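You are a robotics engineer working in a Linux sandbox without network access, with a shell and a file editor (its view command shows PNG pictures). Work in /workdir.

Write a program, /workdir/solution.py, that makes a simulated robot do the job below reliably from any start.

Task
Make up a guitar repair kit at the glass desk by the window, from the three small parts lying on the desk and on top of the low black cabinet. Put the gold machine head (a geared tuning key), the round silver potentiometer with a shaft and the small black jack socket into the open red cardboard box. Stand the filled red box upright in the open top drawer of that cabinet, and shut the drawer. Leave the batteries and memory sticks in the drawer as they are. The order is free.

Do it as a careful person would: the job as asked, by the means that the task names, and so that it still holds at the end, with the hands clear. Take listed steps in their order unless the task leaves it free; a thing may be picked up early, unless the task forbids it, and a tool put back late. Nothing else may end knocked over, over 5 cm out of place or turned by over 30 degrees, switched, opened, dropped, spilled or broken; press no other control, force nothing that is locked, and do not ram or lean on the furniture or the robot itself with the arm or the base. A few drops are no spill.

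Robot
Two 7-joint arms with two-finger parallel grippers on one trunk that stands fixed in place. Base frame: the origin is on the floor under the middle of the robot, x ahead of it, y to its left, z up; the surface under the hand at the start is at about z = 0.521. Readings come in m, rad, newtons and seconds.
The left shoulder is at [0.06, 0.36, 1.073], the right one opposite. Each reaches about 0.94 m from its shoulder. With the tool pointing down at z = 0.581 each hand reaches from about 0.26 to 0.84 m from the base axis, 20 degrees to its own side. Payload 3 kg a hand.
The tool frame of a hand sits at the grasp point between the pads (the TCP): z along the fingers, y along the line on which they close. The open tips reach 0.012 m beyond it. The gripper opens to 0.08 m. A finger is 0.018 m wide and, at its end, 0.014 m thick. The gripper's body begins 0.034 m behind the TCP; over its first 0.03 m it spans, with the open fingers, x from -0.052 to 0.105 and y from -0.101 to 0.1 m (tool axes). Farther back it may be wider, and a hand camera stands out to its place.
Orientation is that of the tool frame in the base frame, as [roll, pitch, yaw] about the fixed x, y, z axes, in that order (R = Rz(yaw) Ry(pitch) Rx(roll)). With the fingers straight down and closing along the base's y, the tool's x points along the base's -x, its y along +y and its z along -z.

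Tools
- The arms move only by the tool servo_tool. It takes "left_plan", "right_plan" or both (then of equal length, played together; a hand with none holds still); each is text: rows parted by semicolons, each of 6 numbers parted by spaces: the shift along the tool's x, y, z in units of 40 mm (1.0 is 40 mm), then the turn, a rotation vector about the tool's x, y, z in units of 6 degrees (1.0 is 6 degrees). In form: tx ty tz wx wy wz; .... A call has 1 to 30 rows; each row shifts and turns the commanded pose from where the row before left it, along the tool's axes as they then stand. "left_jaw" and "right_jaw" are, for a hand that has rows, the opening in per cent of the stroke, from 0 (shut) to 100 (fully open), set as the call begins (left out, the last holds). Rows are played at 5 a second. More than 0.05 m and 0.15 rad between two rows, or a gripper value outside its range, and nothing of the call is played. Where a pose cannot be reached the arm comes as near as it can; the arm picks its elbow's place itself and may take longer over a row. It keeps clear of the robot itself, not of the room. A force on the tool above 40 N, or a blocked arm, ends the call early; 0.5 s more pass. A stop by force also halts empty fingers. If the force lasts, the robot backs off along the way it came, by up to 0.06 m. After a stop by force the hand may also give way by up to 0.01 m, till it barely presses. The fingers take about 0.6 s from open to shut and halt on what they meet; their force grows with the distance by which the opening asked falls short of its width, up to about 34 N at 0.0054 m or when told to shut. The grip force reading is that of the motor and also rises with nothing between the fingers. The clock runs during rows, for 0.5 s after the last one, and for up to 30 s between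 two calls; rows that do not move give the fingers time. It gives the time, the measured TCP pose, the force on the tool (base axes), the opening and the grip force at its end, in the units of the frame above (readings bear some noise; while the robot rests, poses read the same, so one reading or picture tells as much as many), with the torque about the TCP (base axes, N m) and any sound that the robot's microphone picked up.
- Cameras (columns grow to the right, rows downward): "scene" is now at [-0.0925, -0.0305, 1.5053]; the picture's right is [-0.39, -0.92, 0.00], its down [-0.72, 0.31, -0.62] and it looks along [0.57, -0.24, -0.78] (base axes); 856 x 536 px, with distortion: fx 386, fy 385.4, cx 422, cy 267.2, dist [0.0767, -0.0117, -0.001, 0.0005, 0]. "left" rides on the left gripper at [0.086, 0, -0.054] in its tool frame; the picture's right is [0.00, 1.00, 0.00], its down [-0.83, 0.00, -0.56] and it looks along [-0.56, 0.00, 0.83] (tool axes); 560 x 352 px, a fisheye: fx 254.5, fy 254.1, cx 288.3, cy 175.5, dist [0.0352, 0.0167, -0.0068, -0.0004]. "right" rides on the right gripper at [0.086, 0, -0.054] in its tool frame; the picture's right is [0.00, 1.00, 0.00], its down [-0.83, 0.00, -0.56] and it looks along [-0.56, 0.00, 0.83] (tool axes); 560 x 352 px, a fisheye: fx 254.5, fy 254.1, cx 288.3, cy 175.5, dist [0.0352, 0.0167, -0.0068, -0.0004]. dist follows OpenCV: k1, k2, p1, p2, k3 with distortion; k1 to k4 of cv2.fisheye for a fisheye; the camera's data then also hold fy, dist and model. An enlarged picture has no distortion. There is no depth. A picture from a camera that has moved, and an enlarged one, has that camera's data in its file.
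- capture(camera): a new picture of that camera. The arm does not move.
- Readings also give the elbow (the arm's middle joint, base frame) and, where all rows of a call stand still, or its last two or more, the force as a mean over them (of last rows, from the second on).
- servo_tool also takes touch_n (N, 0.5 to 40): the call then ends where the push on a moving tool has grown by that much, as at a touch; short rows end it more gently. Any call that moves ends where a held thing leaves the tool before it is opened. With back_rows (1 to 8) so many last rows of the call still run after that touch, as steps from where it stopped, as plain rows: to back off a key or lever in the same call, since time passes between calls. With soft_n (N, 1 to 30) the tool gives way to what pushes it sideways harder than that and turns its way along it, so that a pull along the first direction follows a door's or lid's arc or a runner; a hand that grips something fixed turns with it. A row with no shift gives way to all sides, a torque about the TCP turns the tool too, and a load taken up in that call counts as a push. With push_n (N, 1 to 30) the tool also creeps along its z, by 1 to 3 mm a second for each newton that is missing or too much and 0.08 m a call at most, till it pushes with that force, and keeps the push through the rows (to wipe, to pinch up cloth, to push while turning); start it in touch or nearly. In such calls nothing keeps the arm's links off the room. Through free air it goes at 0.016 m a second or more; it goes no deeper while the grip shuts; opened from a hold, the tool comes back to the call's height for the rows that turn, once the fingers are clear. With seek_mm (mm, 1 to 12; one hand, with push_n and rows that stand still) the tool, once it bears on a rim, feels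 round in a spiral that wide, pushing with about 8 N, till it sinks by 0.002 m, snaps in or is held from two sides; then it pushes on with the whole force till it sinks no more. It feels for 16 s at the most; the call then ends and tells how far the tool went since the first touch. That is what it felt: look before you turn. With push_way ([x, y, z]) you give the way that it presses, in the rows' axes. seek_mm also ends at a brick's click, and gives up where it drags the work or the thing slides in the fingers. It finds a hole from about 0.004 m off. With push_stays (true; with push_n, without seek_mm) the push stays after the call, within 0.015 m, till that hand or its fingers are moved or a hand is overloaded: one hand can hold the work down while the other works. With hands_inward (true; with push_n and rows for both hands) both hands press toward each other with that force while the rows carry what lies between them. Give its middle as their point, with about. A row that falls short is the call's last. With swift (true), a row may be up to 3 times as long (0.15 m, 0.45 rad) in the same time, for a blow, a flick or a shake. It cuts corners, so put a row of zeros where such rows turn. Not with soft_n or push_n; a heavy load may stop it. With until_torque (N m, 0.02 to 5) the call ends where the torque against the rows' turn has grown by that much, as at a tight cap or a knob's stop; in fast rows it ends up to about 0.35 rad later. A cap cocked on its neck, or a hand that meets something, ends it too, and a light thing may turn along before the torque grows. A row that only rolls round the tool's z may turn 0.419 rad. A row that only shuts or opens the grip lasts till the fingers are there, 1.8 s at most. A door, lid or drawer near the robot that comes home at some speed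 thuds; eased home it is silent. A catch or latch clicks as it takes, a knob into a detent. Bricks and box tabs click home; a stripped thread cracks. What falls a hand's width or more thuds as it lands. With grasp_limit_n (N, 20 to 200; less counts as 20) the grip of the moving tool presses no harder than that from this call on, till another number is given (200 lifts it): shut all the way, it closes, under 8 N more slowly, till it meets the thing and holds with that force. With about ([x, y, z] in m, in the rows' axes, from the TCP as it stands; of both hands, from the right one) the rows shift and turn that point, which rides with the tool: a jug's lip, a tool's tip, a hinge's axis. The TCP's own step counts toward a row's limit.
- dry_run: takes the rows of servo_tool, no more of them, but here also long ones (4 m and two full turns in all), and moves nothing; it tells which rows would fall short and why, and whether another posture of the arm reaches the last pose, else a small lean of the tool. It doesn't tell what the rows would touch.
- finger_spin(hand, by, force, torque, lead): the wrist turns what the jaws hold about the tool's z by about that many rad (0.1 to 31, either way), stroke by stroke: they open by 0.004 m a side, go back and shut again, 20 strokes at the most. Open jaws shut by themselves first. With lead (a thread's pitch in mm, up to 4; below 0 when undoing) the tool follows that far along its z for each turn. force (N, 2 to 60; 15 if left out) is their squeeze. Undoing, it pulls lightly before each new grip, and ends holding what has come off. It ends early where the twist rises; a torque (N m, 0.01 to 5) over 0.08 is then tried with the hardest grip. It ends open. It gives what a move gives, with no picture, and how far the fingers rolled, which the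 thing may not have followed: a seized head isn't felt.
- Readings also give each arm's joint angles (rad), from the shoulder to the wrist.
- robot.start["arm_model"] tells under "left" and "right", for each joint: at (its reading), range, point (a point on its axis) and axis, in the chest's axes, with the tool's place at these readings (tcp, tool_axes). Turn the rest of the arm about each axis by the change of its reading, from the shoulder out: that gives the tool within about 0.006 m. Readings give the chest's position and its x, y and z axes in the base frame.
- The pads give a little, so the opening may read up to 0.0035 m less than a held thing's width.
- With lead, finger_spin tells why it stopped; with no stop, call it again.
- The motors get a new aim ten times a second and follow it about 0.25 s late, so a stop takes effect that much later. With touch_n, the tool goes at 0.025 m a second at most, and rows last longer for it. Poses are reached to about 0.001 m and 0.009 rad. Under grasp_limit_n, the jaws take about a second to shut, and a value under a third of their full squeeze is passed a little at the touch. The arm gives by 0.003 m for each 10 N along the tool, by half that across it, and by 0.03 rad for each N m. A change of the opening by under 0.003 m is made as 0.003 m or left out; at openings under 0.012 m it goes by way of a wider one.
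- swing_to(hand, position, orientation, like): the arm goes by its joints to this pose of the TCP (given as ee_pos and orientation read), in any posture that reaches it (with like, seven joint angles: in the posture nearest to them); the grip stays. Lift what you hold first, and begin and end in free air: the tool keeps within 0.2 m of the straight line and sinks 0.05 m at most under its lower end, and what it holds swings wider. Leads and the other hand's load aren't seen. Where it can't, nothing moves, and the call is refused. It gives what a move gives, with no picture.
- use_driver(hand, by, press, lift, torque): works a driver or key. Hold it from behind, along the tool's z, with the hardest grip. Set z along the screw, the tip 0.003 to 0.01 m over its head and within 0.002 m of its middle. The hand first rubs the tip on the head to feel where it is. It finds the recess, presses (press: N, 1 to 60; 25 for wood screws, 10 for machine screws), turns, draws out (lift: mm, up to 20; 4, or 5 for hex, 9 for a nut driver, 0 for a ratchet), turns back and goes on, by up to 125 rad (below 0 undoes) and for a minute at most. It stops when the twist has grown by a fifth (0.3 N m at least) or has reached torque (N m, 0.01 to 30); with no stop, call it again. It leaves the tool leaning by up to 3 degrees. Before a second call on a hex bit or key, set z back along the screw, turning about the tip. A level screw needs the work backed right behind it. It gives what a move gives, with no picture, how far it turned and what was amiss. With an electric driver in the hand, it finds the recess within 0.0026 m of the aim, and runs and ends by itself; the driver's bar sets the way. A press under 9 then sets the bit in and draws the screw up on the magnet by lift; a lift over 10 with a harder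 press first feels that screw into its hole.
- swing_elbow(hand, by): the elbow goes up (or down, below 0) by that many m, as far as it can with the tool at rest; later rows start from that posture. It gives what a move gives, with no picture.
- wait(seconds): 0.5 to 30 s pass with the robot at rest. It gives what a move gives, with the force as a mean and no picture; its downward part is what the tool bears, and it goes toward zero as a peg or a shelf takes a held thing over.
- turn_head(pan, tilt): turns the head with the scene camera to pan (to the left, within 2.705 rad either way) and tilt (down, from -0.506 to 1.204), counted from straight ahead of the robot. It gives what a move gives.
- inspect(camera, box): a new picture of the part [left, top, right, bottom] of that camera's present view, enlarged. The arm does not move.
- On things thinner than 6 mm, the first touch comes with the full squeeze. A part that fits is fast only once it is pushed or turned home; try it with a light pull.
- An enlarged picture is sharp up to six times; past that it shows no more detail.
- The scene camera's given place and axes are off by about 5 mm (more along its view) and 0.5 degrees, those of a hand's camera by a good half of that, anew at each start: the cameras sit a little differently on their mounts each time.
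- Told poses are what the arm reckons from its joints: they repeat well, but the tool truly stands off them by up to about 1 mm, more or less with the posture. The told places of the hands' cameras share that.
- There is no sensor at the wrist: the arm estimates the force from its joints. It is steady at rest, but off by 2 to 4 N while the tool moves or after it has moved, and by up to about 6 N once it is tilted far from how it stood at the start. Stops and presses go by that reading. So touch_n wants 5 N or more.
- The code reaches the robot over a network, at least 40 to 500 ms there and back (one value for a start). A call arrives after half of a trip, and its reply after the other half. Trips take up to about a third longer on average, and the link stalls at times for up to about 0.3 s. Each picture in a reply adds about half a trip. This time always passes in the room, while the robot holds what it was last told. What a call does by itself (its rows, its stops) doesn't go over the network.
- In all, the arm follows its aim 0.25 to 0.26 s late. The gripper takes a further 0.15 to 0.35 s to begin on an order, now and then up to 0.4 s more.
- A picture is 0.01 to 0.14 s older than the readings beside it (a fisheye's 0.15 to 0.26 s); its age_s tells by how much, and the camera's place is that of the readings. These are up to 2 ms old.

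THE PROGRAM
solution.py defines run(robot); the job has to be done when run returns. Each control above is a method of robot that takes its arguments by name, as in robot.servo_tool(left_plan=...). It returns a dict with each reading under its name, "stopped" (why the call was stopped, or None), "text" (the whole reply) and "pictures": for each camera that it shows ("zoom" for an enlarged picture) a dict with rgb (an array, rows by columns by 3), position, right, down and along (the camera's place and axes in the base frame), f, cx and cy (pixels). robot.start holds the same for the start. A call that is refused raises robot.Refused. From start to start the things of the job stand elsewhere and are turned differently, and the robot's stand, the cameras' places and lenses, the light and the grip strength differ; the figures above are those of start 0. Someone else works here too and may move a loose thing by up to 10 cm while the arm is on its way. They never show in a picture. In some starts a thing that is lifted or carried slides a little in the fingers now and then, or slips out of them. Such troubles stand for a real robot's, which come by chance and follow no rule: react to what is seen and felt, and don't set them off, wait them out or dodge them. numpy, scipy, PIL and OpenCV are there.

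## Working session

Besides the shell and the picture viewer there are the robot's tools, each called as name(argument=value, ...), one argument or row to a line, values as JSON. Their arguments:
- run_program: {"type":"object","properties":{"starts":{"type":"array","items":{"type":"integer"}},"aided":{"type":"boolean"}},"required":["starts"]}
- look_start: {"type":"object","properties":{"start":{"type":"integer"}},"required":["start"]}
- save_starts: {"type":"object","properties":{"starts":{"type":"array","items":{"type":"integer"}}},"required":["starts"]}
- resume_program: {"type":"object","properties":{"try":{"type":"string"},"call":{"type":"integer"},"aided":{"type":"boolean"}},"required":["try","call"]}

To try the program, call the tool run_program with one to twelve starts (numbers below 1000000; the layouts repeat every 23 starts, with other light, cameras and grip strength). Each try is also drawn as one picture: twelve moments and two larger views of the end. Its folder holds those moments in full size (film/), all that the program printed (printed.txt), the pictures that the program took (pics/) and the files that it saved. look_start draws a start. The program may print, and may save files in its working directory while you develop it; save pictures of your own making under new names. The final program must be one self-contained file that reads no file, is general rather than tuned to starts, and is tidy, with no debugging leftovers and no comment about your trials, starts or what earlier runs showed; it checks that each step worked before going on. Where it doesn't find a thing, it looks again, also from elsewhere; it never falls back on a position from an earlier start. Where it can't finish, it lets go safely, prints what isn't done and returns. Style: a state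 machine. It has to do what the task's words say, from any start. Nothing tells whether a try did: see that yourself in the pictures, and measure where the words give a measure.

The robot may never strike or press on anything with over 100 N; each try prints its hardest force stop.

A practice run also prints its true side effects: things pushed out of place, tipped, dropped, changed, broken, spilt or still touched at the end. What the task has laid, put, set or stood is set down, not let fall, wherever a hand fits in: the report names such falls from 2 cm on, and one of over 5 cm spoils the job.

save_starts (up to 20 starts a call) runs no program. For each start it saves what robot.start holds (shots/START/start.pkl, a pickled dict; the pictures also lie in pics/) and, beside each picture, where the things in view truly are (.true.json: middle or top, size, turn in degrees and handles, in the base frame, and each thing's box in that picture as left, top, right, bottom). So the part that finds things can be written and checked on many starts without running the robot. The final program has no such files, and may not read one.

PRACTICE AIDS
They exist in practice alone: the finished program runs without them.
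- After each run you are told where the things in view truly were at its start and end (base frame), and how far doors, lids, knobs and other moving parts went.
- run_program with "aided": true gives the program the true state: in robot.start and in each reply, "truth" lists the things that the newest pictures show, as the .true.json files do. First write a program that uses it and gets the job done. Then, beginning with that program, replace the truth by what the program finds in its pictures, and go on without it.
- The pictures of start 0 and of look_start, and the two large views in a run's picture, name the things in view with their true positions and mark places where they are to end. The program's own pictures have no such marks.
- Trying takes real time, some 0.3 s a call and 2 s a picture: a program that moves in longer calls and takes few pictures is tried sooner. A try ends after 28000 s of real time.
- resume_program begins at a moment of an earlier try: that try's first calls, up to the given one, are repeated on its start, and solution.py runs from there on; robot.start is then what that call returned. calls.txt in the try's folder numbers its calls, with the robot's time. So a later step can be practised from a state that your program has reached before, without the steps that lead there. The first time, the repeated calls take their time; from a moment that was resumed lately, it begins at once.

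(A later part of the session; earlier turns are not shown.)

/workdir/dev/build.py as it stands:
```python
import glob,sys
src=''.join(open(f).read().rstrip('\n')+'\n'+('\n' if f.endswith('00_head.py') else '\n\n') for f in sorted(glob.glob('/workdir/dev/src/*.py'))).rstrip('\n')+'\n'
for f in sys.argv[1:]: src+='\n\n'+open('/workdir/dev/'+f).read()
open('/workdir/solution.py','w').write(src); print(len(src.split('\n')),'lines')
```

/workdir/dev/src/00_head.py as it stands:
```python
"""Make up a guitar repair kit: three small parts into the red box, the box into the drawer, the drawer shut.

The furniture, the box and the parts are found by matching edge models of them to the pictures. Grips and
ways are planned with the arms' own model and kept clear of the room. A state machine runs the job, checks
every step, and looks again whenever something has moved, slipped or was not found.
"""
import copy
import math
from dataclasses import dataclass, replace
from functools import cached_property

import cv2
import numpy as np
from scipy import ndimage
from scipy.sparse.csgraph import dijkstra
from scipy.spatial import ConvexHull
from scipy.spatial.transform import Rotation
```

```bash
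cd /workdir/dev; cat src/70_plans.py
```

```text
# ---------------------------------------------------------------- where the tool goes

HOVER = 0.09
FIRM_BITE = 0.004
RIM = (0.060, 0.025)
BOX_WALLS = [slab(-0.07, 0.07, RIM[1], 0.035, 0, BOX_HEIGHT), slab(-0.07, 0.07, -0.035, -RIM[1], 0, BOX_HEIGHT),
             slab(RIM[0], 0.07, -0.035, 0.035, 0, BOX_HEIGHT), slab(-0.07, -RIM[0], -0.035, 0.035, 0, BOX_HEIGHT)]


@dataclass
class Reach:
    """A straight way from a hovering pose down to the pose in which the jaws shut or open."""
    hover: np.ndarray
    pose: np.ndarray
    posture: np.ndarray
    opening: float = JAW_STROKE
    width: float = 0.064
    bite: float = 0.01


class Load:
    """A thing in the hand."""

    def __init__(self, thing, tool, grip):
        self.thing, self.grip, self.width = thing, grip, grip.width
        self.seat = np.linalg.inv(tool) @ thing.pose
        edge = thing.shape.points
        self.balls = np.insert(apply(self.seat, edge[::len(edge) // 80]), 3, 0.001, axis=1)


def backed(T, distance):
    return T @ pose(p=[0, 0, -distance])


def ranked(hand, hovers, poses, worth, in_hand, obstacles):
    """Those straight ways that the arm can go clear of everything: (index, Reach), the best first."""
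    ways = np.stack([hovers, pose(poses[:, :3, :3], (hovers + poses)[:, :3, 3] / 2), poses], 1)
    q, room = hand.workable(ways, in_hand, obstacles)
    order = np.argsort(0.0004 * hand.effort(q) - worth)
    return [(i, Reach(hovers[i], poses[i], q[i])) for i in order if room[i] > 0.002]


def pad_bites(shape, T, axes):
    """Try the pads all over a part, for each orientation of the tool.

    Gives the tool's offsets from the part's middle in its own axes, the widths between the pads, and how
    far inside the pads two squarely opposed contacts lie.
    """
    cell = 0.002
    ticks = np.arange(-16, 17) * cell
    offsets, to_part = grid(ticks, [0], ticks), T[:3, :3].T @ axes
    ends = shape.crossing(shape.middle + offsets @ to_part.transpose(0, 2, 1), to_part[:, None, :, 1])
    near, far = np.clip(ends, -1, 1).reshape(2, -1, len(ticks), len(ticks))
    low, high = (sign * ndimage.maximum_filter(np.maximum.accumulate(sign * side, 2), (1, 11, 13), mode="nearest")
                 for sign, side in ((-1, near), (1, far)))
    x, z = np.abs(np.meshgrid(ticks[12:21], ticks[11:22], indexing="ij"))
    depth = np.minimum(np.minimum(0.009 - x, 0.7 * (0.01 - z)), 0.007)
    bites = ndimage.grey_dilation(2 * (far - near), structure=depth[None], mode="nearest") - 2 * np.abs(high - low)
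    offsets = offsets + (high + low).reshape(len(axes), -1, 1) * [0, 0.5, 0] - [0, 0, FINGERTIP - 0.01]
    return offsets, (high - low).reshape(len(axes), -1), bites.reshape(len(axes), -1)


def part_grip(hand, part, obstacles):
    """The best grip on a part: firm, upright, slim across the box's mouth, and with the part hanging low."""
    shape, T = part.shape, part.pose
    flat = T[:3, np.abs(T[2, :3]).argmin()]
    headings, tilts = grid(heading_of(flat) + np.arange(36) * np.pi / 18, [0, 0.25, 0.5, -0.25, -0.5, -0.7, -0.8, -0.9]).T
    axes, middle = tool_axes(headings, tilts), apply(T, shape.middle)
    offsets, widths, bites = pad_bites(shape, T, axes)
    poses = pose(axes[:, None], middle + offsets @ axes.transpose(0, 2, 1))
    extent = (apply(T, shape.corners) - middle) @ axes
    top, bottom = (end[:, None] - offsets[..., 2] for end in (extent[..., 2].min(1), extent[..., 2].max(1)))
    lowest = (axes[:, 2] @ hand_balls(0)[:, :3].T - hand_balls(0)[:, 3]).min(1)
    possible = (bites > 0) & (top > -0.03) & (poses[..., 2, 3] + lowest[:, None] > part.spot[2] + 0.0028)
    possible[possible] = hand.shortfall(poses[possible]) < 0
    worth = bites + 0.05 * np.minimum(bottom, 0.044) - 0.02 * np.abs(offsets[..., 0])
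    worth -= (0.002 * np.abs(tilts) + 0.1 * np.maximum(np.ptp(extent[..., 0], axis=1) - 0.026, 0))[:, None]
    worth -= sum(0.002 * (swivel(axes, failed)[:, None] < 0.3) for failed in part.failed_grips)
    for opening in (0.056, 0.036):
        usable = np.where(possible & (widths < opening - 0.015), worth, -1)
        turns = np.flatnonzero(usable.max(1) > -1)
        best = turns, usable[turns].argmax(1)
        for i, grip in ranked(hand, backed(poses[best], HOVER), poses[best], worth[best], hand_balls(opening), obstacles):
            return replace(grip, opening=opening, width=widths[best][i], bite=bites[best][i])
    return None


def box_grips(hand, T, obstacles):
    """Grips across the width of the box at pose T, the best first."""
    headings, tilts, along, height = grid([0, np.pi], np.linspace(-0.6, 0.6, 7), np.linspace(-0.03, 0.03, 5),
                                          [0.051, 0.057, 0.063, 0.069]).T
    holds = pose(tool_axes(headings, tilts), np.c_[along, 0 * along, height])
    free = clearance(carried(holds, PALM), [slab(-0.068, 0.068, -0.03, 0.03, 0, BOX_HEIGHT)]) > 0.005
    worth = -0.005 * np.abs(tilts) - 0.1 * np.abs(along) - 0.15 * height
    poses = T @ holds[free]
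    hovers = shifted(backed(poses, 0.03), 0.05 * UP)
    return [grip for _, grip in ranked(hand, hovers, poses, worth[free], hand_balls(JAW_STROKE), obstacles)]


def set_downs(hand, seat, goals, obstacles):
    """Ways of standing the box at the goals when it sits in the hand like this; earlier goals are preferred."""
    poses = goals @ np.linalg.inv(seat)
    ways = ranked(hand, shifted(poses, 0.08 * UP), poses, -0.0001 * np.arange(len(goals)), hand_balls(JAW_STROKE), obstacles)
    return [replace(way, hover=shifted(way.pose, 0.03 * UP)) for _, way in ways]


def drops(hand, box, inside, obstacles):
    """Ways of lowering the held part deep into the box, clear of its walls and of the parts `inside`."""
    load = hand.load
    opening, hang = hand.opening + 0.008, load.balls[:, 2].max()
    slews = np.radians([0, 15, -15, 30, -30])
    headings, along, across = grid(np.r_[slews + np.pi / 2, slews - np.pi / 2], np.arange(-7, 8) * 0.005, np.arange(-6, 7) * 0.0025).T
    places = pose(tool_axes(headings), np.c_[along, across, np.full_like(along, max(BOX_HEIGHT - 0.03, hang + 0.004))])
    walls = [clearance(carried(places, balls), BOX_WALLS) for balls in (finger_balls(opening), load.balls)]
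    middles = apply(places @ load.seat, load.thing.shape.middle[None])[:, 0, :2]
    apart = np.min([np.linalg.norm(middles - other, axis=1) for other in inside] + [0.02 + np.abs(middles[:, 0])], 0)
    worth = np.minimum(np.minimum(*walls), 0.009) + 0.1 * np.add(*walls) + 0.1 * apart
    best = worth.reshape(2 * len(slews), -1).argmax(1) + np.arange(0, len(worth), len(worth) // (2 * len(slews)))
    best = best[np.minimum(*walls)[best] > 0.001]
    poses = box @ places[best]
    hovers = shifted(poses, (BOX_HEIGHT + hang + 0.028 - places[best, 2, 3:]) * UP)
    return [replace(way, opening=opening) for _, way in ranked(hand, hovers, poses, worth[best], hand.bulk(), obstacles)]


def serves(hand, boxes, headings, obstacles):
    """For many poses of the box: whether the upright hand comes down on it, with reach to spare."""
    spare = shifted(boxes, 0.025 * unit((boxes[:, :3, 3] - hand.shoulder) * [1, 1, 0]))
    ways = spare[:, None, None] @ pose(tool_axes(np.array(headings))[:, None], np.outer([0.14, 0.05], UP))
    return (hand.workable(ways.reshape(-1, 2, 4, 4), hand_balls(0.03), obstacles)[1] > 0.002).reshape(len(boxes), -1).any(1)


def vantage(hand, spot, distance, obstacles, tried):
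    """A posture from which the hand's camera looks down on a spot, away from the `tried` eye points."""
    headings, tilts, gazes, ranges = grid(np.arange(12) * np.pi / 6, [0.3, 0, -0.35, -0.7], [0.1, 0.45], [distance, 1.4 * distance]).T
    axes, sights = tool_axes(headings, tilts), tool_axes(headings, tilts + gazes)[:, :, 2]
    eyes = spot - ranges[:, None] * sights
    poses = pose(axes, eyes - axes @ hand.lens.eye)
    q, room = hand.workable(poses[:, None], hand.bulk(), obstacles)
    worth = -np.maximum(sights[:, 2], -0.9) - 0.06 * hand.effort(q) - ranges
    worth -= sum(0.5 * np.exp(-np.linalg.norm(eyes - eye, axis=1) / 0.1) for eye in tried)
    usable = (room > 0.025) & in_sight(eyes, spot, obstacles)
    return q[np.where(usable, worth, -np.inf).argmax()] if usable.any() else None


def drawer_push(hand, room, obstacles):
    """The shut fingers' way down in front of the drawer, and their pose when it is home; or None."""
    aside, headings, first, last = grid([0.11, -0.1, 0.15, -0.15], [0, np.pi], [0, 0.3], [0.5, 0.65]).T

    def pushing(opening, tilts):
        axes = tool_axes(headings, tilts * np.cos(headings))
        face = 0.002 - opening - 0.009 * np.cos(tilts) - FINGERTIP * np.sin(tilts)
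        return room.frame @ pose(axes, np.c_[face, aside, np.full_like(face, FRONT_Z - 0.018)])

    starts = pushing(room.opening + 0.035, last if room.opening < 0.1 else first)
    ends, hovers = pushing(0, last), shifted(starts, 0.09 * UP)
    worth = -0.02 * np.abs(aside) - 0.001 * (first + last + headings)
    for i, way in ranked(hand, hovers, starts, worth, hand_balls(0), obstacles + room.drawer()):
        path = hand.track(np.r_[between(way.hover, way.pose, 0.03), between(way.pose, ends[i], 0.03)], way.posture)
        if path is not None and clearance(hand.balls(path, PALM), obstacles).min() > 0.005:
            return way, ends[i]
    return None
```

```bash
cd /workdir/dev; cat src/80_job.py; cat devtools.py
```

```text
# ---------------------------------------------------------------- the job

SURE, LIKELY = 0.18, 0.10
MOST_STEPS, MOST_SETBACKS = 80, 16
FILLING, GRIPPING = (np.pi / 2, -np.pi / 2), (0, np.pi)


class Job:
    """The state machine: each state does one step, checks it, and returns the next state."""

    def __init__(self, robot):
        self.machine = Machine(robot)
        self.hands = self.machine.hands
        self.room = None
        self.box, self.parts = Thing(BOX), [Thing(shape) for shape in PARTS]
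        self.hand = self.part = None
        self.goals = None
        self.inside = []
        self.stagings = self.setbacks = 0
        self.stowed = self.shut = False

    def run(self):
        state = self.survey
        for _ in range(MOST_STEPS):
            try:
                state = state()
            except (Setback, self.machine.robot.Refused) as trouble:
                print(f"{state.__name__}: {trouble}")
                self.setbacks += 1
                state = self.recover if self.setbacks < MOST_SETBACKS else None
            if state is None:
                break
        self.finish()

    # ---- states

    def survey(self):
        """Find the furniture, then take the arms out of the head's view."""
        views = [self.machine.unveiled(picture) for picture in self.machine.robot.start["pictures"].values()]
        room = Room(views)
        pan, tilt = self.machine.now["head pan, tilt"]
        for offsets in ((-0.4, 0.4), (-1.0, 1.0)):
            if room.lead < 1.2:
                views += [self.machine.turn_head(pan + offset, 0.85) for offset in offsets]
                room = Room(views)
        if room.lead < 0.4:
            print("The desk and the cabinet were not found.")
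            return None
        self.room = room
        return self.search

    def search(self):
        """Look for what is missing: where it last was, all over with the head, then with the hands."""
        tried = []
        for thing in self.missing():
            if thing.spot is not None and thing.pose is None:
                self.scan_by_hand(thing.spot, tried)
        for by_hand in (False, True, True):
            if not self.missing():
                break
            if not by_hand:
                self.park(*self.hands)
            for spot in self.tiles_by_promise():
                if self.missing():
                    self.scan_by_hand(spot, tried) if by_hand else self.scan(self.machine.picture_of(spot, TILE), spot)
            for thing in self.missing():
                if thing.guess[0] > LIKELY:
                    thing.found_at(thing.guess[1])
                elif by_hand:
                    thing.may_have_fallen()
        for thing in self.missing():
            print(f"The {thing.name} was not found.")
            thing.given_up = True
        return self.choose

    def choose(self):
        """Decide on the next step, and on the hand for it."""
        if self.missing():
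            return self.search
        if self.box.given_up:
            return None
        loose = [part for part in self.parts if not part.packed and not part.given_up]
        self.stowed = abs(self.box.spot[2] - DRAWER_Z) < 0.01 and self.in_drawer(self.box.pose)
        if self.stowed and not loose:
            return self.shut_drawer
        scenery = self.scenery(self.box)
        fillers = [hand for hand in self.hands if serves(hand, self.box.pose[None], FILLING, scenery)[0]]
        takers = [min(self.hands, key=lambda hand: max(np.linalg.norm(part.spot - hand.shoulder), 0.85) - 0.01 * (hand in fillers)
                      + 0.001 * np.linalg.norm(part.spot - hand.shoulder)) for part in loose]
        porters = [hand for hand in self.nearest_hands(self.drawer_places()[0, :3, 3])
                   if serves(hand, self.drawer_places()[:6], GRIPPING, scenery).any()]
        if not porters:
            raise Setback("no hand reaches into the drawer")
        ready = [hand for hand in porters if box_grips(hand, self.box.pose, scenery)]
        needs = [(hand, FILLING) for hand in self.hands if hand in takers] + [((ready or porters)[0], GRIPPING)]
        next_ready = takers[0] in fillers if loose else bool(ready)
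        if not next_ready or (self.stagings == 0 and not (ready and set(takers) <= set(fillers))):
            self.goals = self.staging_places(needs)
            if not len(self.goals):
                self.goals = self.staging_places([(takers[0], FILLING)] if loose else needs)
            return self.stage_box
        if loose:
            self.part, self.hand = loose[0], takers[0]
            return self.pick_part
        self.hand = ready[0]
        return self.stow_box

    def stage_box(self):
        """Stand the box where every hand that needs it can work over it."""
        self.stagings += 1
        self.move_box(self.nearest_hands(self.box.spot)[0], self.goals)
        return self.choose

    def pick_part(self):
        hand, part = self.hand, self.part
        grip = self.hover_over(hand, part, lambda: part_grip(hand, part, self.obstacles(hand, part)))
        self.take(hand, part, grip)
        if grip.bite < FIRM_BITE and hand.shortfall(grip.pose) > -0.01:
            return self.draw_nearer
        self.haul(hand, between(hand.pose, backed(grip.pose, 0.04), 0.008))
        hand.way_out = None
        return self.put_part

    def draw_nearer(self):
        """Bring a part that only the fingertips reach closer, to take it anew."""
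        hand, part = self.hand, self.part
        inward = 0.04 * unit((hand.shoulder - part.spot) * [1, 1, 0])
        raised = shifted(hand.pose, 0.002 * UP)
        hand.follow(np.r_[raised[None], between(raised, shifted(raised, inward), 0.004)], touch_n=10)
        self.set_down(hand, shifted(hand.pose, -0.002 * UP), hand.opening + 0.02)
        return self.choose

    def put_part(self):
        """Carry the part over the box, lower it in, and let go once the box is seen to be round it."""
        hand, part, box = self.hand, self.part, self.box
        ways = drops(hand, box.pose, self.inside, self.obstacles(hand, box))
        for _ in range(4):
            self.carry(hand, ways)
            self.look_at(box, hand)
            ways = drops(hand, box.pose, self.inside, self.obstacles(hand, box))
            near = [way for way in ways[:3] if self.is_at(hand, way.hover)]
            if near:
                break
        else:
            raise Setback("the box does not stay in place")
        way = near[0]
        self.haul(hand, between(hand.pose, way.hover, 0.005))
        hand.way_out = way.hover
        hand.move(way.pose, 0.005, touch_n=6)
        in_box = np.linalg.inv(box.pose) @ hand.pose
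        self.check_load(hand)
        if in_box[2, 3] > BOX_HEIGHT - 0.005:
            raise Setback(f"the {part.name} caught on the rim of the box")
        before = box.pose
        self.look_at(box, hand)
        if gap(before, box.pose) > 0.012:
            raise Setback("the box has moved")
        self.inside.append(apply(in_box @ hand.load.seat, part.shape.middle)[:2])
        self.let_go(hand, way.opening)
        part.packed, part.pose = True, None
        self.look_at(box, hand)
        return self.choose

    def stow_box(self):
        self.move_box(self.hand, self.drawer_places())
        return self.choose

    def shut_drawer(self):
        """Push the drawer's front beside the handle with shut fingers, and ease it home."""
        room = self.room
        for hand in self.nearest_hands(apply(room.frame, [-0.15, 0, FRONT_Z])):
            push = drawer_push(hand, room, self.scenery(self.box, drawer=False))
            if push:
                break
        else:
            raise Setback("no hand can push the drawer")
        way, home = push
        inward = room.frame[:3, 0]
        self.clear_for(hand)
        hand.set_jaws(0)
        hand.travel(way.posture, self.obstacles(hand))
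        hand.way_out = way.hover
        hand.move(way.pose, 0.01, touch_n=8)
        if gap(hand.pose, way.pose) > 0.006:
            raise Setback("the fingers met something in front of the drawer")
        stopped = (hand.move(shifted(home, -0.02 * inward), 0.005, touch_n=22)
                   or hand.move(shifted(home, 0.015 * inward), 0.001, touch_n=15))
        short = (home - hand.pose)[:3, 3] @ inward
        hand.way_out = None
        hand.move(shifted(hand.pose, -0.03 * inward), 0.01)
        hand.move(shifted(hand.pose, 0.12 * UP - 0.05 * inward))
        room.opening = max(short, 0)
        self.view_drawer(hand)
        if not stopped or short > 0.012 or room.opening > 0.015:
            raise Setback(f"the drawer is still about {max(short, room.opening):.3f} m open")
        self.shut = True
        return None

    def recover(self):
        """Set down what is held, and draw the hands back."""
        for hand in self.hands:
            if hand.holds():
                self.put_back(hand)
            elif hand.way_out is not None:
                self.let_go(hand, hand.opening)
        return self.shut_drawer if self.stowed and self.room.opening < 0.2 else self.choose

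    def finish(self):
        """Leave the hands empty and clear, and tell what is not done."""
        try:
            if self.room:
                self.recover()
                self.park(*self.hands)
        except (Setback, self.machine.robot.Refused) as trouble:
            print(f"finish: {trouble}")
        undone = [f"the {part.name} is not known to be in the box" for part in self.parts if not part.packed]
        undone += ["the box is not in the drawer"] * (not self.stowed) + ["the drawer is not shut"] * (not self.shut)
        print("Not done: " + "; ".join(undone) + "." if undone else "The kit is in the drawer and the drawer is shut.")

    # ---- looking

    def missing(self):
        return [thing for thing in (self.box, *self.parts) if thing.pose is None and not thing.packed and not thing.given_up]

    def tiles_by_promise(self):
        """The tiles, first those near where a missing thing last was and those near the robot."""
        hints = [thing.spot for thing in self.missing() if thing.spot is not None] or [hand.shoulder for hand in self.hands]
        return sorted(self.room.tiles(), key=lambda tile: min(np.linalg.norm(tile - hint) for hint in hints))

    def scan(self, view, centre):
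        """Search a view of the surface round `centre` for the missing things."""
        if self.box in self.missing():
            plan = Plan(view, centre + 0.04 * UP, TILE, 0.003)
            self.identify([self.box], view, plan.peaks(smooth(redness(plan.rgb) * plan.valid, 8), 0.1, 0.08), centre[2], 0.07)
        if set(self.parts) & set(self.missing()):
            plan = Plan(view, centre + 0.008 * UP, TILE, 0.0008)
            self.identify(self.parts, view, plan.peaks(plan.clutter(), 0.04, 0.1), centre[2], 0.028)

    def identify(self, things, view, spots, height, span):
        spots = spots * [1, 1, 0] + height * UP
        spots = spots[(self.room.inset(spots, height) > -span / 3) & in_sight(view.eye, spots + 0.008 * UP, self.scenery())]
        for spot in spots[:5]:
            wanted = [thing for thing in things if thing in self.missing()]
            if not wanted:
                return
            score, T, thing = max(((*thing.shape.match(view, spot, span, thing.rests), thing) for thing in wanted),
                                  key=lambda found: found[0])
            if score > SURE:
                thing.found_at(T)
            elif score > thing.guess[0] and all(np.linalg.norm(T[:3, 3] - empty) > 0.04 for empty in thing.empty_spots):
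                thing.guess = score, T

    def scan_by_hand(self, spot, tried):
        for hand in self.nearest_hands(spot):
            if self.move_to_see(hand, spot, 0.28, tried):
                return self.scan(self.machine.picture_of(spot, TILE, hand), spot)

    def move_to_see(self, hand, spot, distance, tried):
        posture = vantage(hand, spot, distance, self.scenery(), tried)
        if posture is not None:
            self.clear_for(hand)
            hand.set_jaws(JAW_STROKE)
            hand.travel(posture, self.obstacles(hand))
            tried.append(hand.camera().eye)
        return posture is not None

    def look_at(self, thing, hand):
        """Measure a thing's pose from where the hand is; if it has gone, look round about."""
        spot, span = thing.spot, 0.04 if thing is self.box else 0.03
        view = self.machine.picture_of(spot, thing.shape.radius + span, hand)
        score, T = thing.shape.match(view, spot, span, thing.rests)
        thing.pose, thing.guess = None, (score, T)
        if score < SURE:
            self.scan(self.machine.capture(hand.name), spot)
        if thing.pose is None and thing.guess[0] > LIKELY:
            thing.found_at(thing.guess[1])
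        if thing.pose is None:
            thing.empty_spots.append(spot)
            raise Setback(f"the {thing.name} is not where it was")

    def view_drawer(self, hand):
        """Measure anew where the cabinet stands and how far its drawer is open."""
        room = self.room
        if self.move_to_see(hand, apply(room.frame, [-room.opening / 2 - 0.03, 0, FRONT_Z]), 0.28, []):
            self.machine.act("wait", seconds=0.5)
            view = self.machine.capture(hand.name)
            room.refine([view], 0.008)
            room.opening = room.measure_drawer([view])

    # ---- places and obstacles

    def scenery(self, *without, drawer=True):
        """Everything that an arm must keep clear of, but for the other arm and the given things."""
        held = [hand.load.thing for hand in self.hands if hand.load]
        things = [thing.obstacle() for thing in (self.box, *self.parts) if thing.pose is not None and thing not in (*without, *held)]
        bases = [capsule(hand.shoulder - 0.4 * UP, hand.shoulder - 0.13 * UP, 0.075) for hand in self.hands]
        return (grown(self.room.fixtures(), 0.012) + self.room.furniture() + self.room.drawer() * drawer
                + grown(things, 0.008) + PLATFORM + bases)

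    def obstacles(self, hand, *without):
        other = self.other(hand)
        return self.scenery(*without) + other.skeleton(other.joints)

    def other(self, hand):
        return self.hands[hand is self.hands[0]]

    def nearest_hands(self, spot):
        return sorted(self.hands, key=lambda hand: np.linalg.norm(spot - hand.shoulder))

    def drawer_places(self):
        """Poses of the box in the free front part of the drawer, the neatest first."""
        x, y, headings = grid([0, 0.025, -0.025], [0, 0.03, -0.03], np.radians([0, 180, 90, 270, 45, 135, 225, 315])).T
        places = self.room.frame @ level(headings, np.c_[x + 0.15 - self.room.opening, y, np.full_like(x, DRAWER_Z)])
        return places[[self.in_drawer(T, 0.02) for T in places]]

    def in_drawer(self, T, margin=-0.005):
        return bool(self.room.inset(apply(T, BOX.corners), DRAWER_Z).min() > margin)

    def staging_places(self, needs):
        """Free poses for the box on the desk that serve all these hands, the easiest for them first."""
        x, y, headings = grid(np.arange(-0.07, 0.2, 0.03), np.arange(0.29, 0.9, 0.04), np.arange(6) * np.pi / 6).T
        places = self.room.frame @ level(headings, np.c_[x, y, np.full_like(x, DESK_Z)])
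        others = self.room.fixtures() + [part.obstacle() for part in self.parts if part.pose is not None]
        outline = apply(places, BOX.points[::8])
        places = places[(self.room.inset(outline, DESK_Z).min(1) > 0.03) & (clearance(np.insert(outline, 3, 0, axis=2), others) > 0.07)]
        strain = np.max([np.linalg.norm(places[:, :3, 3] - hand.shoulder, axis=1) for hand, _ in needs], 0)
        places = places[np.argsort(np.maximum(strain, 0.68) + 0.1 * np.linalg.norm(places[:, :3, 3] - self.box.spot, axis=1))[:40]]
        for hand, headings in needs:
            places = places[serves(hand, places, headings, self.scenery(self.box))] if len(places) else places
        return np.stack([places, places @ level(np.pi, [0, 0, 0])], 1).reshape(-1, 4, 4)

    # ---- moving

    def park(self, *hands):
        """Fold the arms away to their own sides."""
        for hand in hands:
            bearings = hand.side * np.radians([50, 40, 60, 30, 70, 20])
            poses = pose(tool_axes(bearings), hand.shoulder + np.c_[0.38 * np.cos(bearings), 0.38 * np.sin(bearings), np.full(6, 0.03)])
            q, room = hand.workable(poses[:, None], hand.bulk(), self.scenery())
            if hand.effort(q).min() > 0.1:
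                hand.travel(q[np.minimum(room, 0.05).argmax()], self.obstacles(hand))

    def clear_for(self, hand):
        self.park(self.other(hand))

    @staticmethod
    def is_at(hand, T):
        return gap(hand.pose, T) < 0.025 and swivel(hand.pose, T) < 0.3

    def hover_over(self, hand, thing, plan):
        """Go over a thing and look, until the grip planned from the last look starts where the hand is."""
        self.clear_for(hand)
        grip = plan()
        if grip is None and self.move_to_see(hand, thing.spot, 0.2, []):
            self.look_at(thing, hand)
            grip = plan()
        for _ in range(5):
            if grip is None:
                break
            hand.set_jaws(grip.opening)
            hand.travel(grip.posture, self.obstacles(hand))
            self.look_at(thing, hand)
            grip = plan()
            if grip and self.is_at(hand, grip.hover):
                return grip
        thing.failed_grips.append(hand.pose)
        thing.given_up = len(thing.failed_grips) > 4
        raise Setback(f"the {hand.name} hand has no grip on the {thing.name}")

    def take(self, hand, thing, grip):
        """Go down round a thing and shut the jaws on it."""
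        hand.move(grip.hover, 0.01, **{f"{hand.name}_jaw": 100 * grip.opening / JAW_STROKE})
        hand.way_out = grip.hover
        hand.move(grip.pose, 0.005, touch_n=8)
        arrived = gap(hand.pose, grip.pose) < 0.004
        if arrived:
            hand.set_jaws(0, grasp_limit_n=25 if thing is self.box else 200)
        if not arrived or hand.opening < 0.002 or abs(hand.opening - grip.width) > 0.006:
            hand.set_jaws(grip.opening)
            thing.failed_grips.append(grip.pose)
            thing.may_have_fallen()
            raise Setback(f"the fingers {'missed' if arrived else 'met something above'} the {thing.name}")
        hand.load = Load(thing, hand.pose, grip)

    def check_load(self, hand):
        """If the load has gone, note where it may have landed."""
        if not hand.holds():
            thing, hand.load = hand.load.thing, None
            thing.spot = self.room.under(hand.pose[:3, 3])
            thing.may_have_fallen()
            raise Setback(f"the {thing.name} slipped from the fingers")

    def haul(self, hand, poses):
        stopped = hand.follow(poses)
        self.check_load(hand)
        if stopped or gap(hand.pose, poses[-1]) > 0.01:
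            raise Setback(f"the {hand.name} hand was held up with the {hand.load.thing.name}")

    def carry(self, hand, ways):
        """Take the load to the start of the first of these ways that it can be carried to."""
        for way in ways[:8]:
            poses = hand.carriage(hand.joints, way.hover, hand.bulk(), self.obstacles(hand))
            if poses is not None:
                self.haul(hand, poses)
                return way
        raise Setback(f"there is no way to carry the {hand.load.thing.name}")

    def move_box(self, hand, goals):
        """Take the box across its width and stand it at one of the goals."""
        box = self.box

        def plan():
            obstacles = self.obstacles(hand, box)
            return next((grip for grip in box_grips(hand, box.pose, obstacles)[:12]
                         if set_downs(hand, np.linalg.inv(grip.pose) @ box.pose, goals, obstacles)), None)

        self.take(hand, box, self.hover_over(hand, box, plan))
        self.haul(hand, between(hand.pose, shifted(hand.pose, 0.03 * UP), 0.008))
        hand.way_out = None
        way = self.carry(hand, set_downs(hand, hand.load.seat, goals, self.obstacles(hand)))
        self.set_down(hand, way.pose, JAW_STROKE)
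        self.look_at(box, hand)
        if abs(box.spot[2] - DRAWER_Z) < 0.01:
            self.view_drawer(hand)

    def set_down(self, hand, T, opening):
        """Lower the load until it stands, with the tool at about pose T; then let go."""
        thing = hand.load.thing
        hand.way_out = shifted(backed(T, 0.04), 0.05 * UP)
        hand.move(shifted(T, -0.008 * UP), 0.003, touch_n=6)
        self.check_load(hand)
        thing.found_at(T @ hand.load.seat)
        self.let_go(hand, opening)

    def put_back(self, hand):
        """Return the load to where it was taken, or else lower it where it is."""
        load = hand.load
        if hand.way_out is not None and gap(hand.pose, load.grip.pose) > 0.05:
            hand.move(hand.way_out, 0.01)
        hand.way_out, spot = None, load.grip.pose
        if gap(hand.pose, spot) > 0.02:
            poses = hand.carriage(hand.joints, backed(spot, 0.03), hand.bulk(), self.obstacles(hand))
            if poses is None:
                lowest = apply(hand.pose, load.balls[:, :3])[:, 2].min()
                spot = shifted(hand.pose, (self.room.under(hand.pose[:3, 3])[2] - lowest) * UP)
            else:
                self.haul(hand, poses)
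        self.set_down(hand, spot, load.grip.opening)

    def let_go(self, hand, opening):
        """Open the jaws and leave by the way out."""
        hand.load = None
        hand.set_jaws(opening)
        way_out, hand.way_out = hand.way_out, None
        hand.move(way_out, 0.012)


def run(robot):
    Job(robot).run()
# ---- development only
import pickle, time, builtins, traceback
NAMES={'machine head':'spare machine head','red box':'tea box','potentiometer':'two hundred fifty k potentiometer','jack socket':'jack socket'}
LOG=[]
def note(*a): LOG.append(' '.join(str(x) for x in a))
class Recorder:
    def __init__(self, robot):
        self._robot, self.start, self.Refused, self.calls, self.truth = robot, robot.start, robot.Refused, [], {}
        self.see(robot.start)
    def see(self, r):
        for t in r.get('truth') or []:
            old = self.truth.get(t['name'])
            if old and 'centre' in t and np.abs(np.subtract(old['centre'], t['centre'])).max() > 0.004: note('      truth', t['name'][:8], t['centre'], t.get('yaw'), t.get('tilt'), t.get('now', ''))
            self.truth[t['name']] = t
    def __getattr__(self, name):
        def call(**kw):
            try: r = getattr(self._robot, name)(**kw)
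            except self.Refused as e:
                self.calls.append((name, kw, str(e))); note('   #%d REFUSED' % len(self.calls), name, e); raise
            self.calls.append((name, kw, r)); self.see(r)
            extra = [l[:100] for l in r['text'].split('\n') if 'heard' in l or 'short' in l]
            if r.get('stopped') or extra:
                h = 'left' if 'left_plan' in kw or kw.get('hand') == 'left' else 'right'
                note('   #%d' % len(self.calls), name, str(r.get('stopped'))[:90], extra, r.get(h + '_ee_pos'), r.get(h + '_grip_width'))
            return r
        return call
def run(robot):
    rec = Recorder(robot); t0 = time.time(); job = Job(rec)
    def wrap(name):
        f = getattr(job, name)
        def g(*a):
            note('#%d t=%.0f' % (len(rec.calls), time.time() - t0), name, job.hand.name if job.hand and name in ('pick_part', 'stow_box') else '', job.part.name if name == 'pick_part' else '')
            try: return f(*a)
            except Setback as e: note('   SETBACK', e); raise
        g.__name__ = name; setattr(job, name, g)
    for n in 'survey search stage_box pick_part draw_nearer put_part stow_box shut_drawer recover finish'.split(): wrap(n)
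    match = Shape.match
    def m(self, view, spot, span, rests):
        sc, T = match(self, view, spot, span, rests); t = rec.truth.get(NAMES[self.name])
        if sc > 0.09 or span == 0.03 or span == 0.04:
            mid = apply(T, (self.corners.min(0) + self.corners.max(0)) / 2)
            note('    #%d match' % len(rec.calls), self.name[:7], '%.2f' % sc, 'span', span, mid.round(3), 'up %.2f' % T[2, 2], *(('err', ((mid - t['centre']) * 1000).round(), round((np.degrees(heading_of(T[:, 0])) - t['yaw'] + 90) % 180 - 90)) if t else ()))
        return sc, T
    Shape.match = m
    take = job.take
    def tk(hand, thing, grip):
        try: take(hand, thing, grip)
        finally: note('    #%d take' % len(rec.calls), hand.name, thing.name[:7], grip.pose[:3, 3].round(3), 'tilt %.2f bite %.1f width %.1f got %.1f short %.3f' % (np.arccos(min(1, -grip.pose[2, 2])), grip.bite * 1000, grip.width * 1000, hand.opening * 1000, hand.shortfall(grip.pose)))
    job.take = tk
    vd = job.view_drawer
    def v(hand): vd(hand); note('    drawer', round(job.room.opening, 3), job.room.frame[:2, 3].round(3))
    job.view_drawer = v
    try: job.run()
    except Exception: note(traceback.format_exc()); print('CRASH')
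    finally:
        Shape.match = match; note('t=%.0f' % (time.time() - t0))
        open('dev.txt', 'w').write('\n'.join(LOG) + '\n'); LOG.clear()
        pickle.dump((rec.start, rec.calls), open('rec.pkl', 'wb'))
```

```bash
cd /workdir/dev; python build.py devtools.py; python -c "import ast;ast.parse(open('/workdir/solution.py').read())"; ls /workdir/runs | tail -3
```

```text
1567 lines
008_start3
008_start6
008_start8
```

run_program(
  starts=[0,18],
  aided=true,
)

```text
start 0: the program ran to its end; ended at 425 s after 207 calls; force stops 0; side effects: none; picture: runs/009_start0/film.png
truly, at the start (base frame, m): spare machine head middle [0.767, -0.546, 0.708], turned 86.0 degrees; tea box middle [0.699, -0.05, 0.789], turned -157.0 degrees; two hundred fifty k potentiometer middle [0.62, 0.28, 0.765], turned 68.0 degrees; jack socket middle [0.756, 0.09, 0.758], turned -72.0 degrees; vcab top [0.579, -0.488, 0.521], turned -90.0 degrees; vase cabinet top drawer middle [0.52, -0.488, 0.563], slid to 0.3 (shut 0.0, open 0.328)
truly, at the end (base frame, m): spare machine head middle [0.837, -0.483, 0.558], turned 79.0 degrees; tea box middle [0.811, -0.48, 0.56], turned -180.0 degrees; vase cabinet top drawer middle [0.82, -0.488, 0.563], slid to -0.0 (shut 0.0, open 0.328)
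truly, parts that move: vase cabinet top drawer slides from 0 (shut) to 328 (open) mm: 300 at the start, -0 to 300 on the way, -0 at the end; printer power button slides from 0 (shut) to 2 (open) mm: -0 at the start, -0 to -0 on the way, -0 at the end; desk lamp arm turns from -25 (shut) to 20 (open) degrees: -0 at the start, -0 to -0 on the way, -0 at the end; desk lamp switch turns from -7 (shut) to 7 (open) degrees: 7 at the start, 7 to 7 on the way, 7 at the end; inner tower top drawer slides from 0 (shut) to 296 (open) mm: 0 at the start, 0 to 0 on the way, 0 at the end; outer tower top drawer slides from 0 (shut) to 296 (open) mm: 0 at the start, 0 to 0 on the way, 0 at the end; vase cabinet middle drawer slides from 0 (shut) to 328 (open) mm: 0 at the start, 0 to 0 on the way, 0 at the end; laminator heat knob turns from 0 (shut) to 270 (open) degrees: 0 at the start, 0 to 0 on the way, 0 at the end
put_part: the box has moved
put_part: the red box is not where it was
shut_drawer: the drawer is still about 0.016 m open
The kit is in the drawer and the drawer is shut.

start 18: the program ran to its end; ended at 724 s after 357 calls; force stops 0; side effects: none; picture: runs/009_start18/film.png
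truly, at the start (base frame, m): spare machine head middle [0.759, -0.31, 0.708], turned 26.0 degrees; tea box middle [0.621, 0.053, 0.789], turned -4.0 degrees; two hundred fifty k potentiometer middle [0.597, 0.292, 0.765], turned -99.0 degrees; jack socket middle [0.729, 0.218, 0.758], turned -55.0 degrees; vcab top [0.579, -0.388, 0.521], turned -90.0 degrees; vase cabinet top drawer middle [0.52, -0.388, 0.563], slid to 0.3 (shut 0.0, open 0.328)
truly, at the end (base frame, m): spare machine head middle [0.756, -0.316, 0.708], turned 22.0 degrees; tea box middle [0.621, 0.053, 0.789], turned -4.0 degrees; two hundred fifty k potentiometer middle [0.637, 0.054, 0.784], turned -107.0 degrees; vcab top [0.579, -0.388, 0.521], turned -90.0 degrees; vase cabinet top drawer middle [0.52, -0.388, 0.563], slid to 0.3 (shut 0.0, open 0.328); computer mouse middle [0.305, 0.775, 0.675], turned 20.0 degrees
truly, parts that move: vase cabinet top drawer slides from 0 (shut) to 328 (open) mm: 300 at the start, 300 to 300 on the way, 300 at the end; printer power button slides from 0 (shut) to 2 (open) mm: -0 at the start, -0 to -0 on the way, -0 at the end; desk lamp arm turns from -25 (shut) to 20 (open) degrees: -0 at the start, -0 to -0 on the way, -0 at the end; desk lamp switch turns from -7 (shut) to 7 (open) degrees: 7 at the start, 7 to 7 on the way, 7 at the end; inner tower top drawer slides from 0 (shut) to 296 (open) mm: 0 at the start, 0 to 0 on the way, 0 at the end; outer tower top drawer slides from 0 (shut) to 296 (open) mm: 0 at the start, 0 to 0 on the way, 0 at the end
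pick_part: the jack socket is not where it was
pick_part: the jack socket is not where it was
pick_part: the jack socket is not where it was
pick_part: the jack socket is not where it was
pick_part: the jack socket is not where it was
pick_part: the jack socket is not where it was
pick_part: the fingers missed the jack socket
put_part: the machine head caught on the rim of the box
put_part: the machine head caught on the rim of the box
put_part: the machine head caught on the rim of the box
put_part: the machine head caught on the rim of the box
put_part: the machine head caught on the rim of the box
put_part: the machine head caught on the rim of the box
put_part: the machine head caught on the rim of the box
put_part: the machine head caught on the rim of the box
put_part: the machine head caught on the rim of the box
Not done: the machine head is not known to be in the box; the box is not in the drawer; the drawer is not shut.
```

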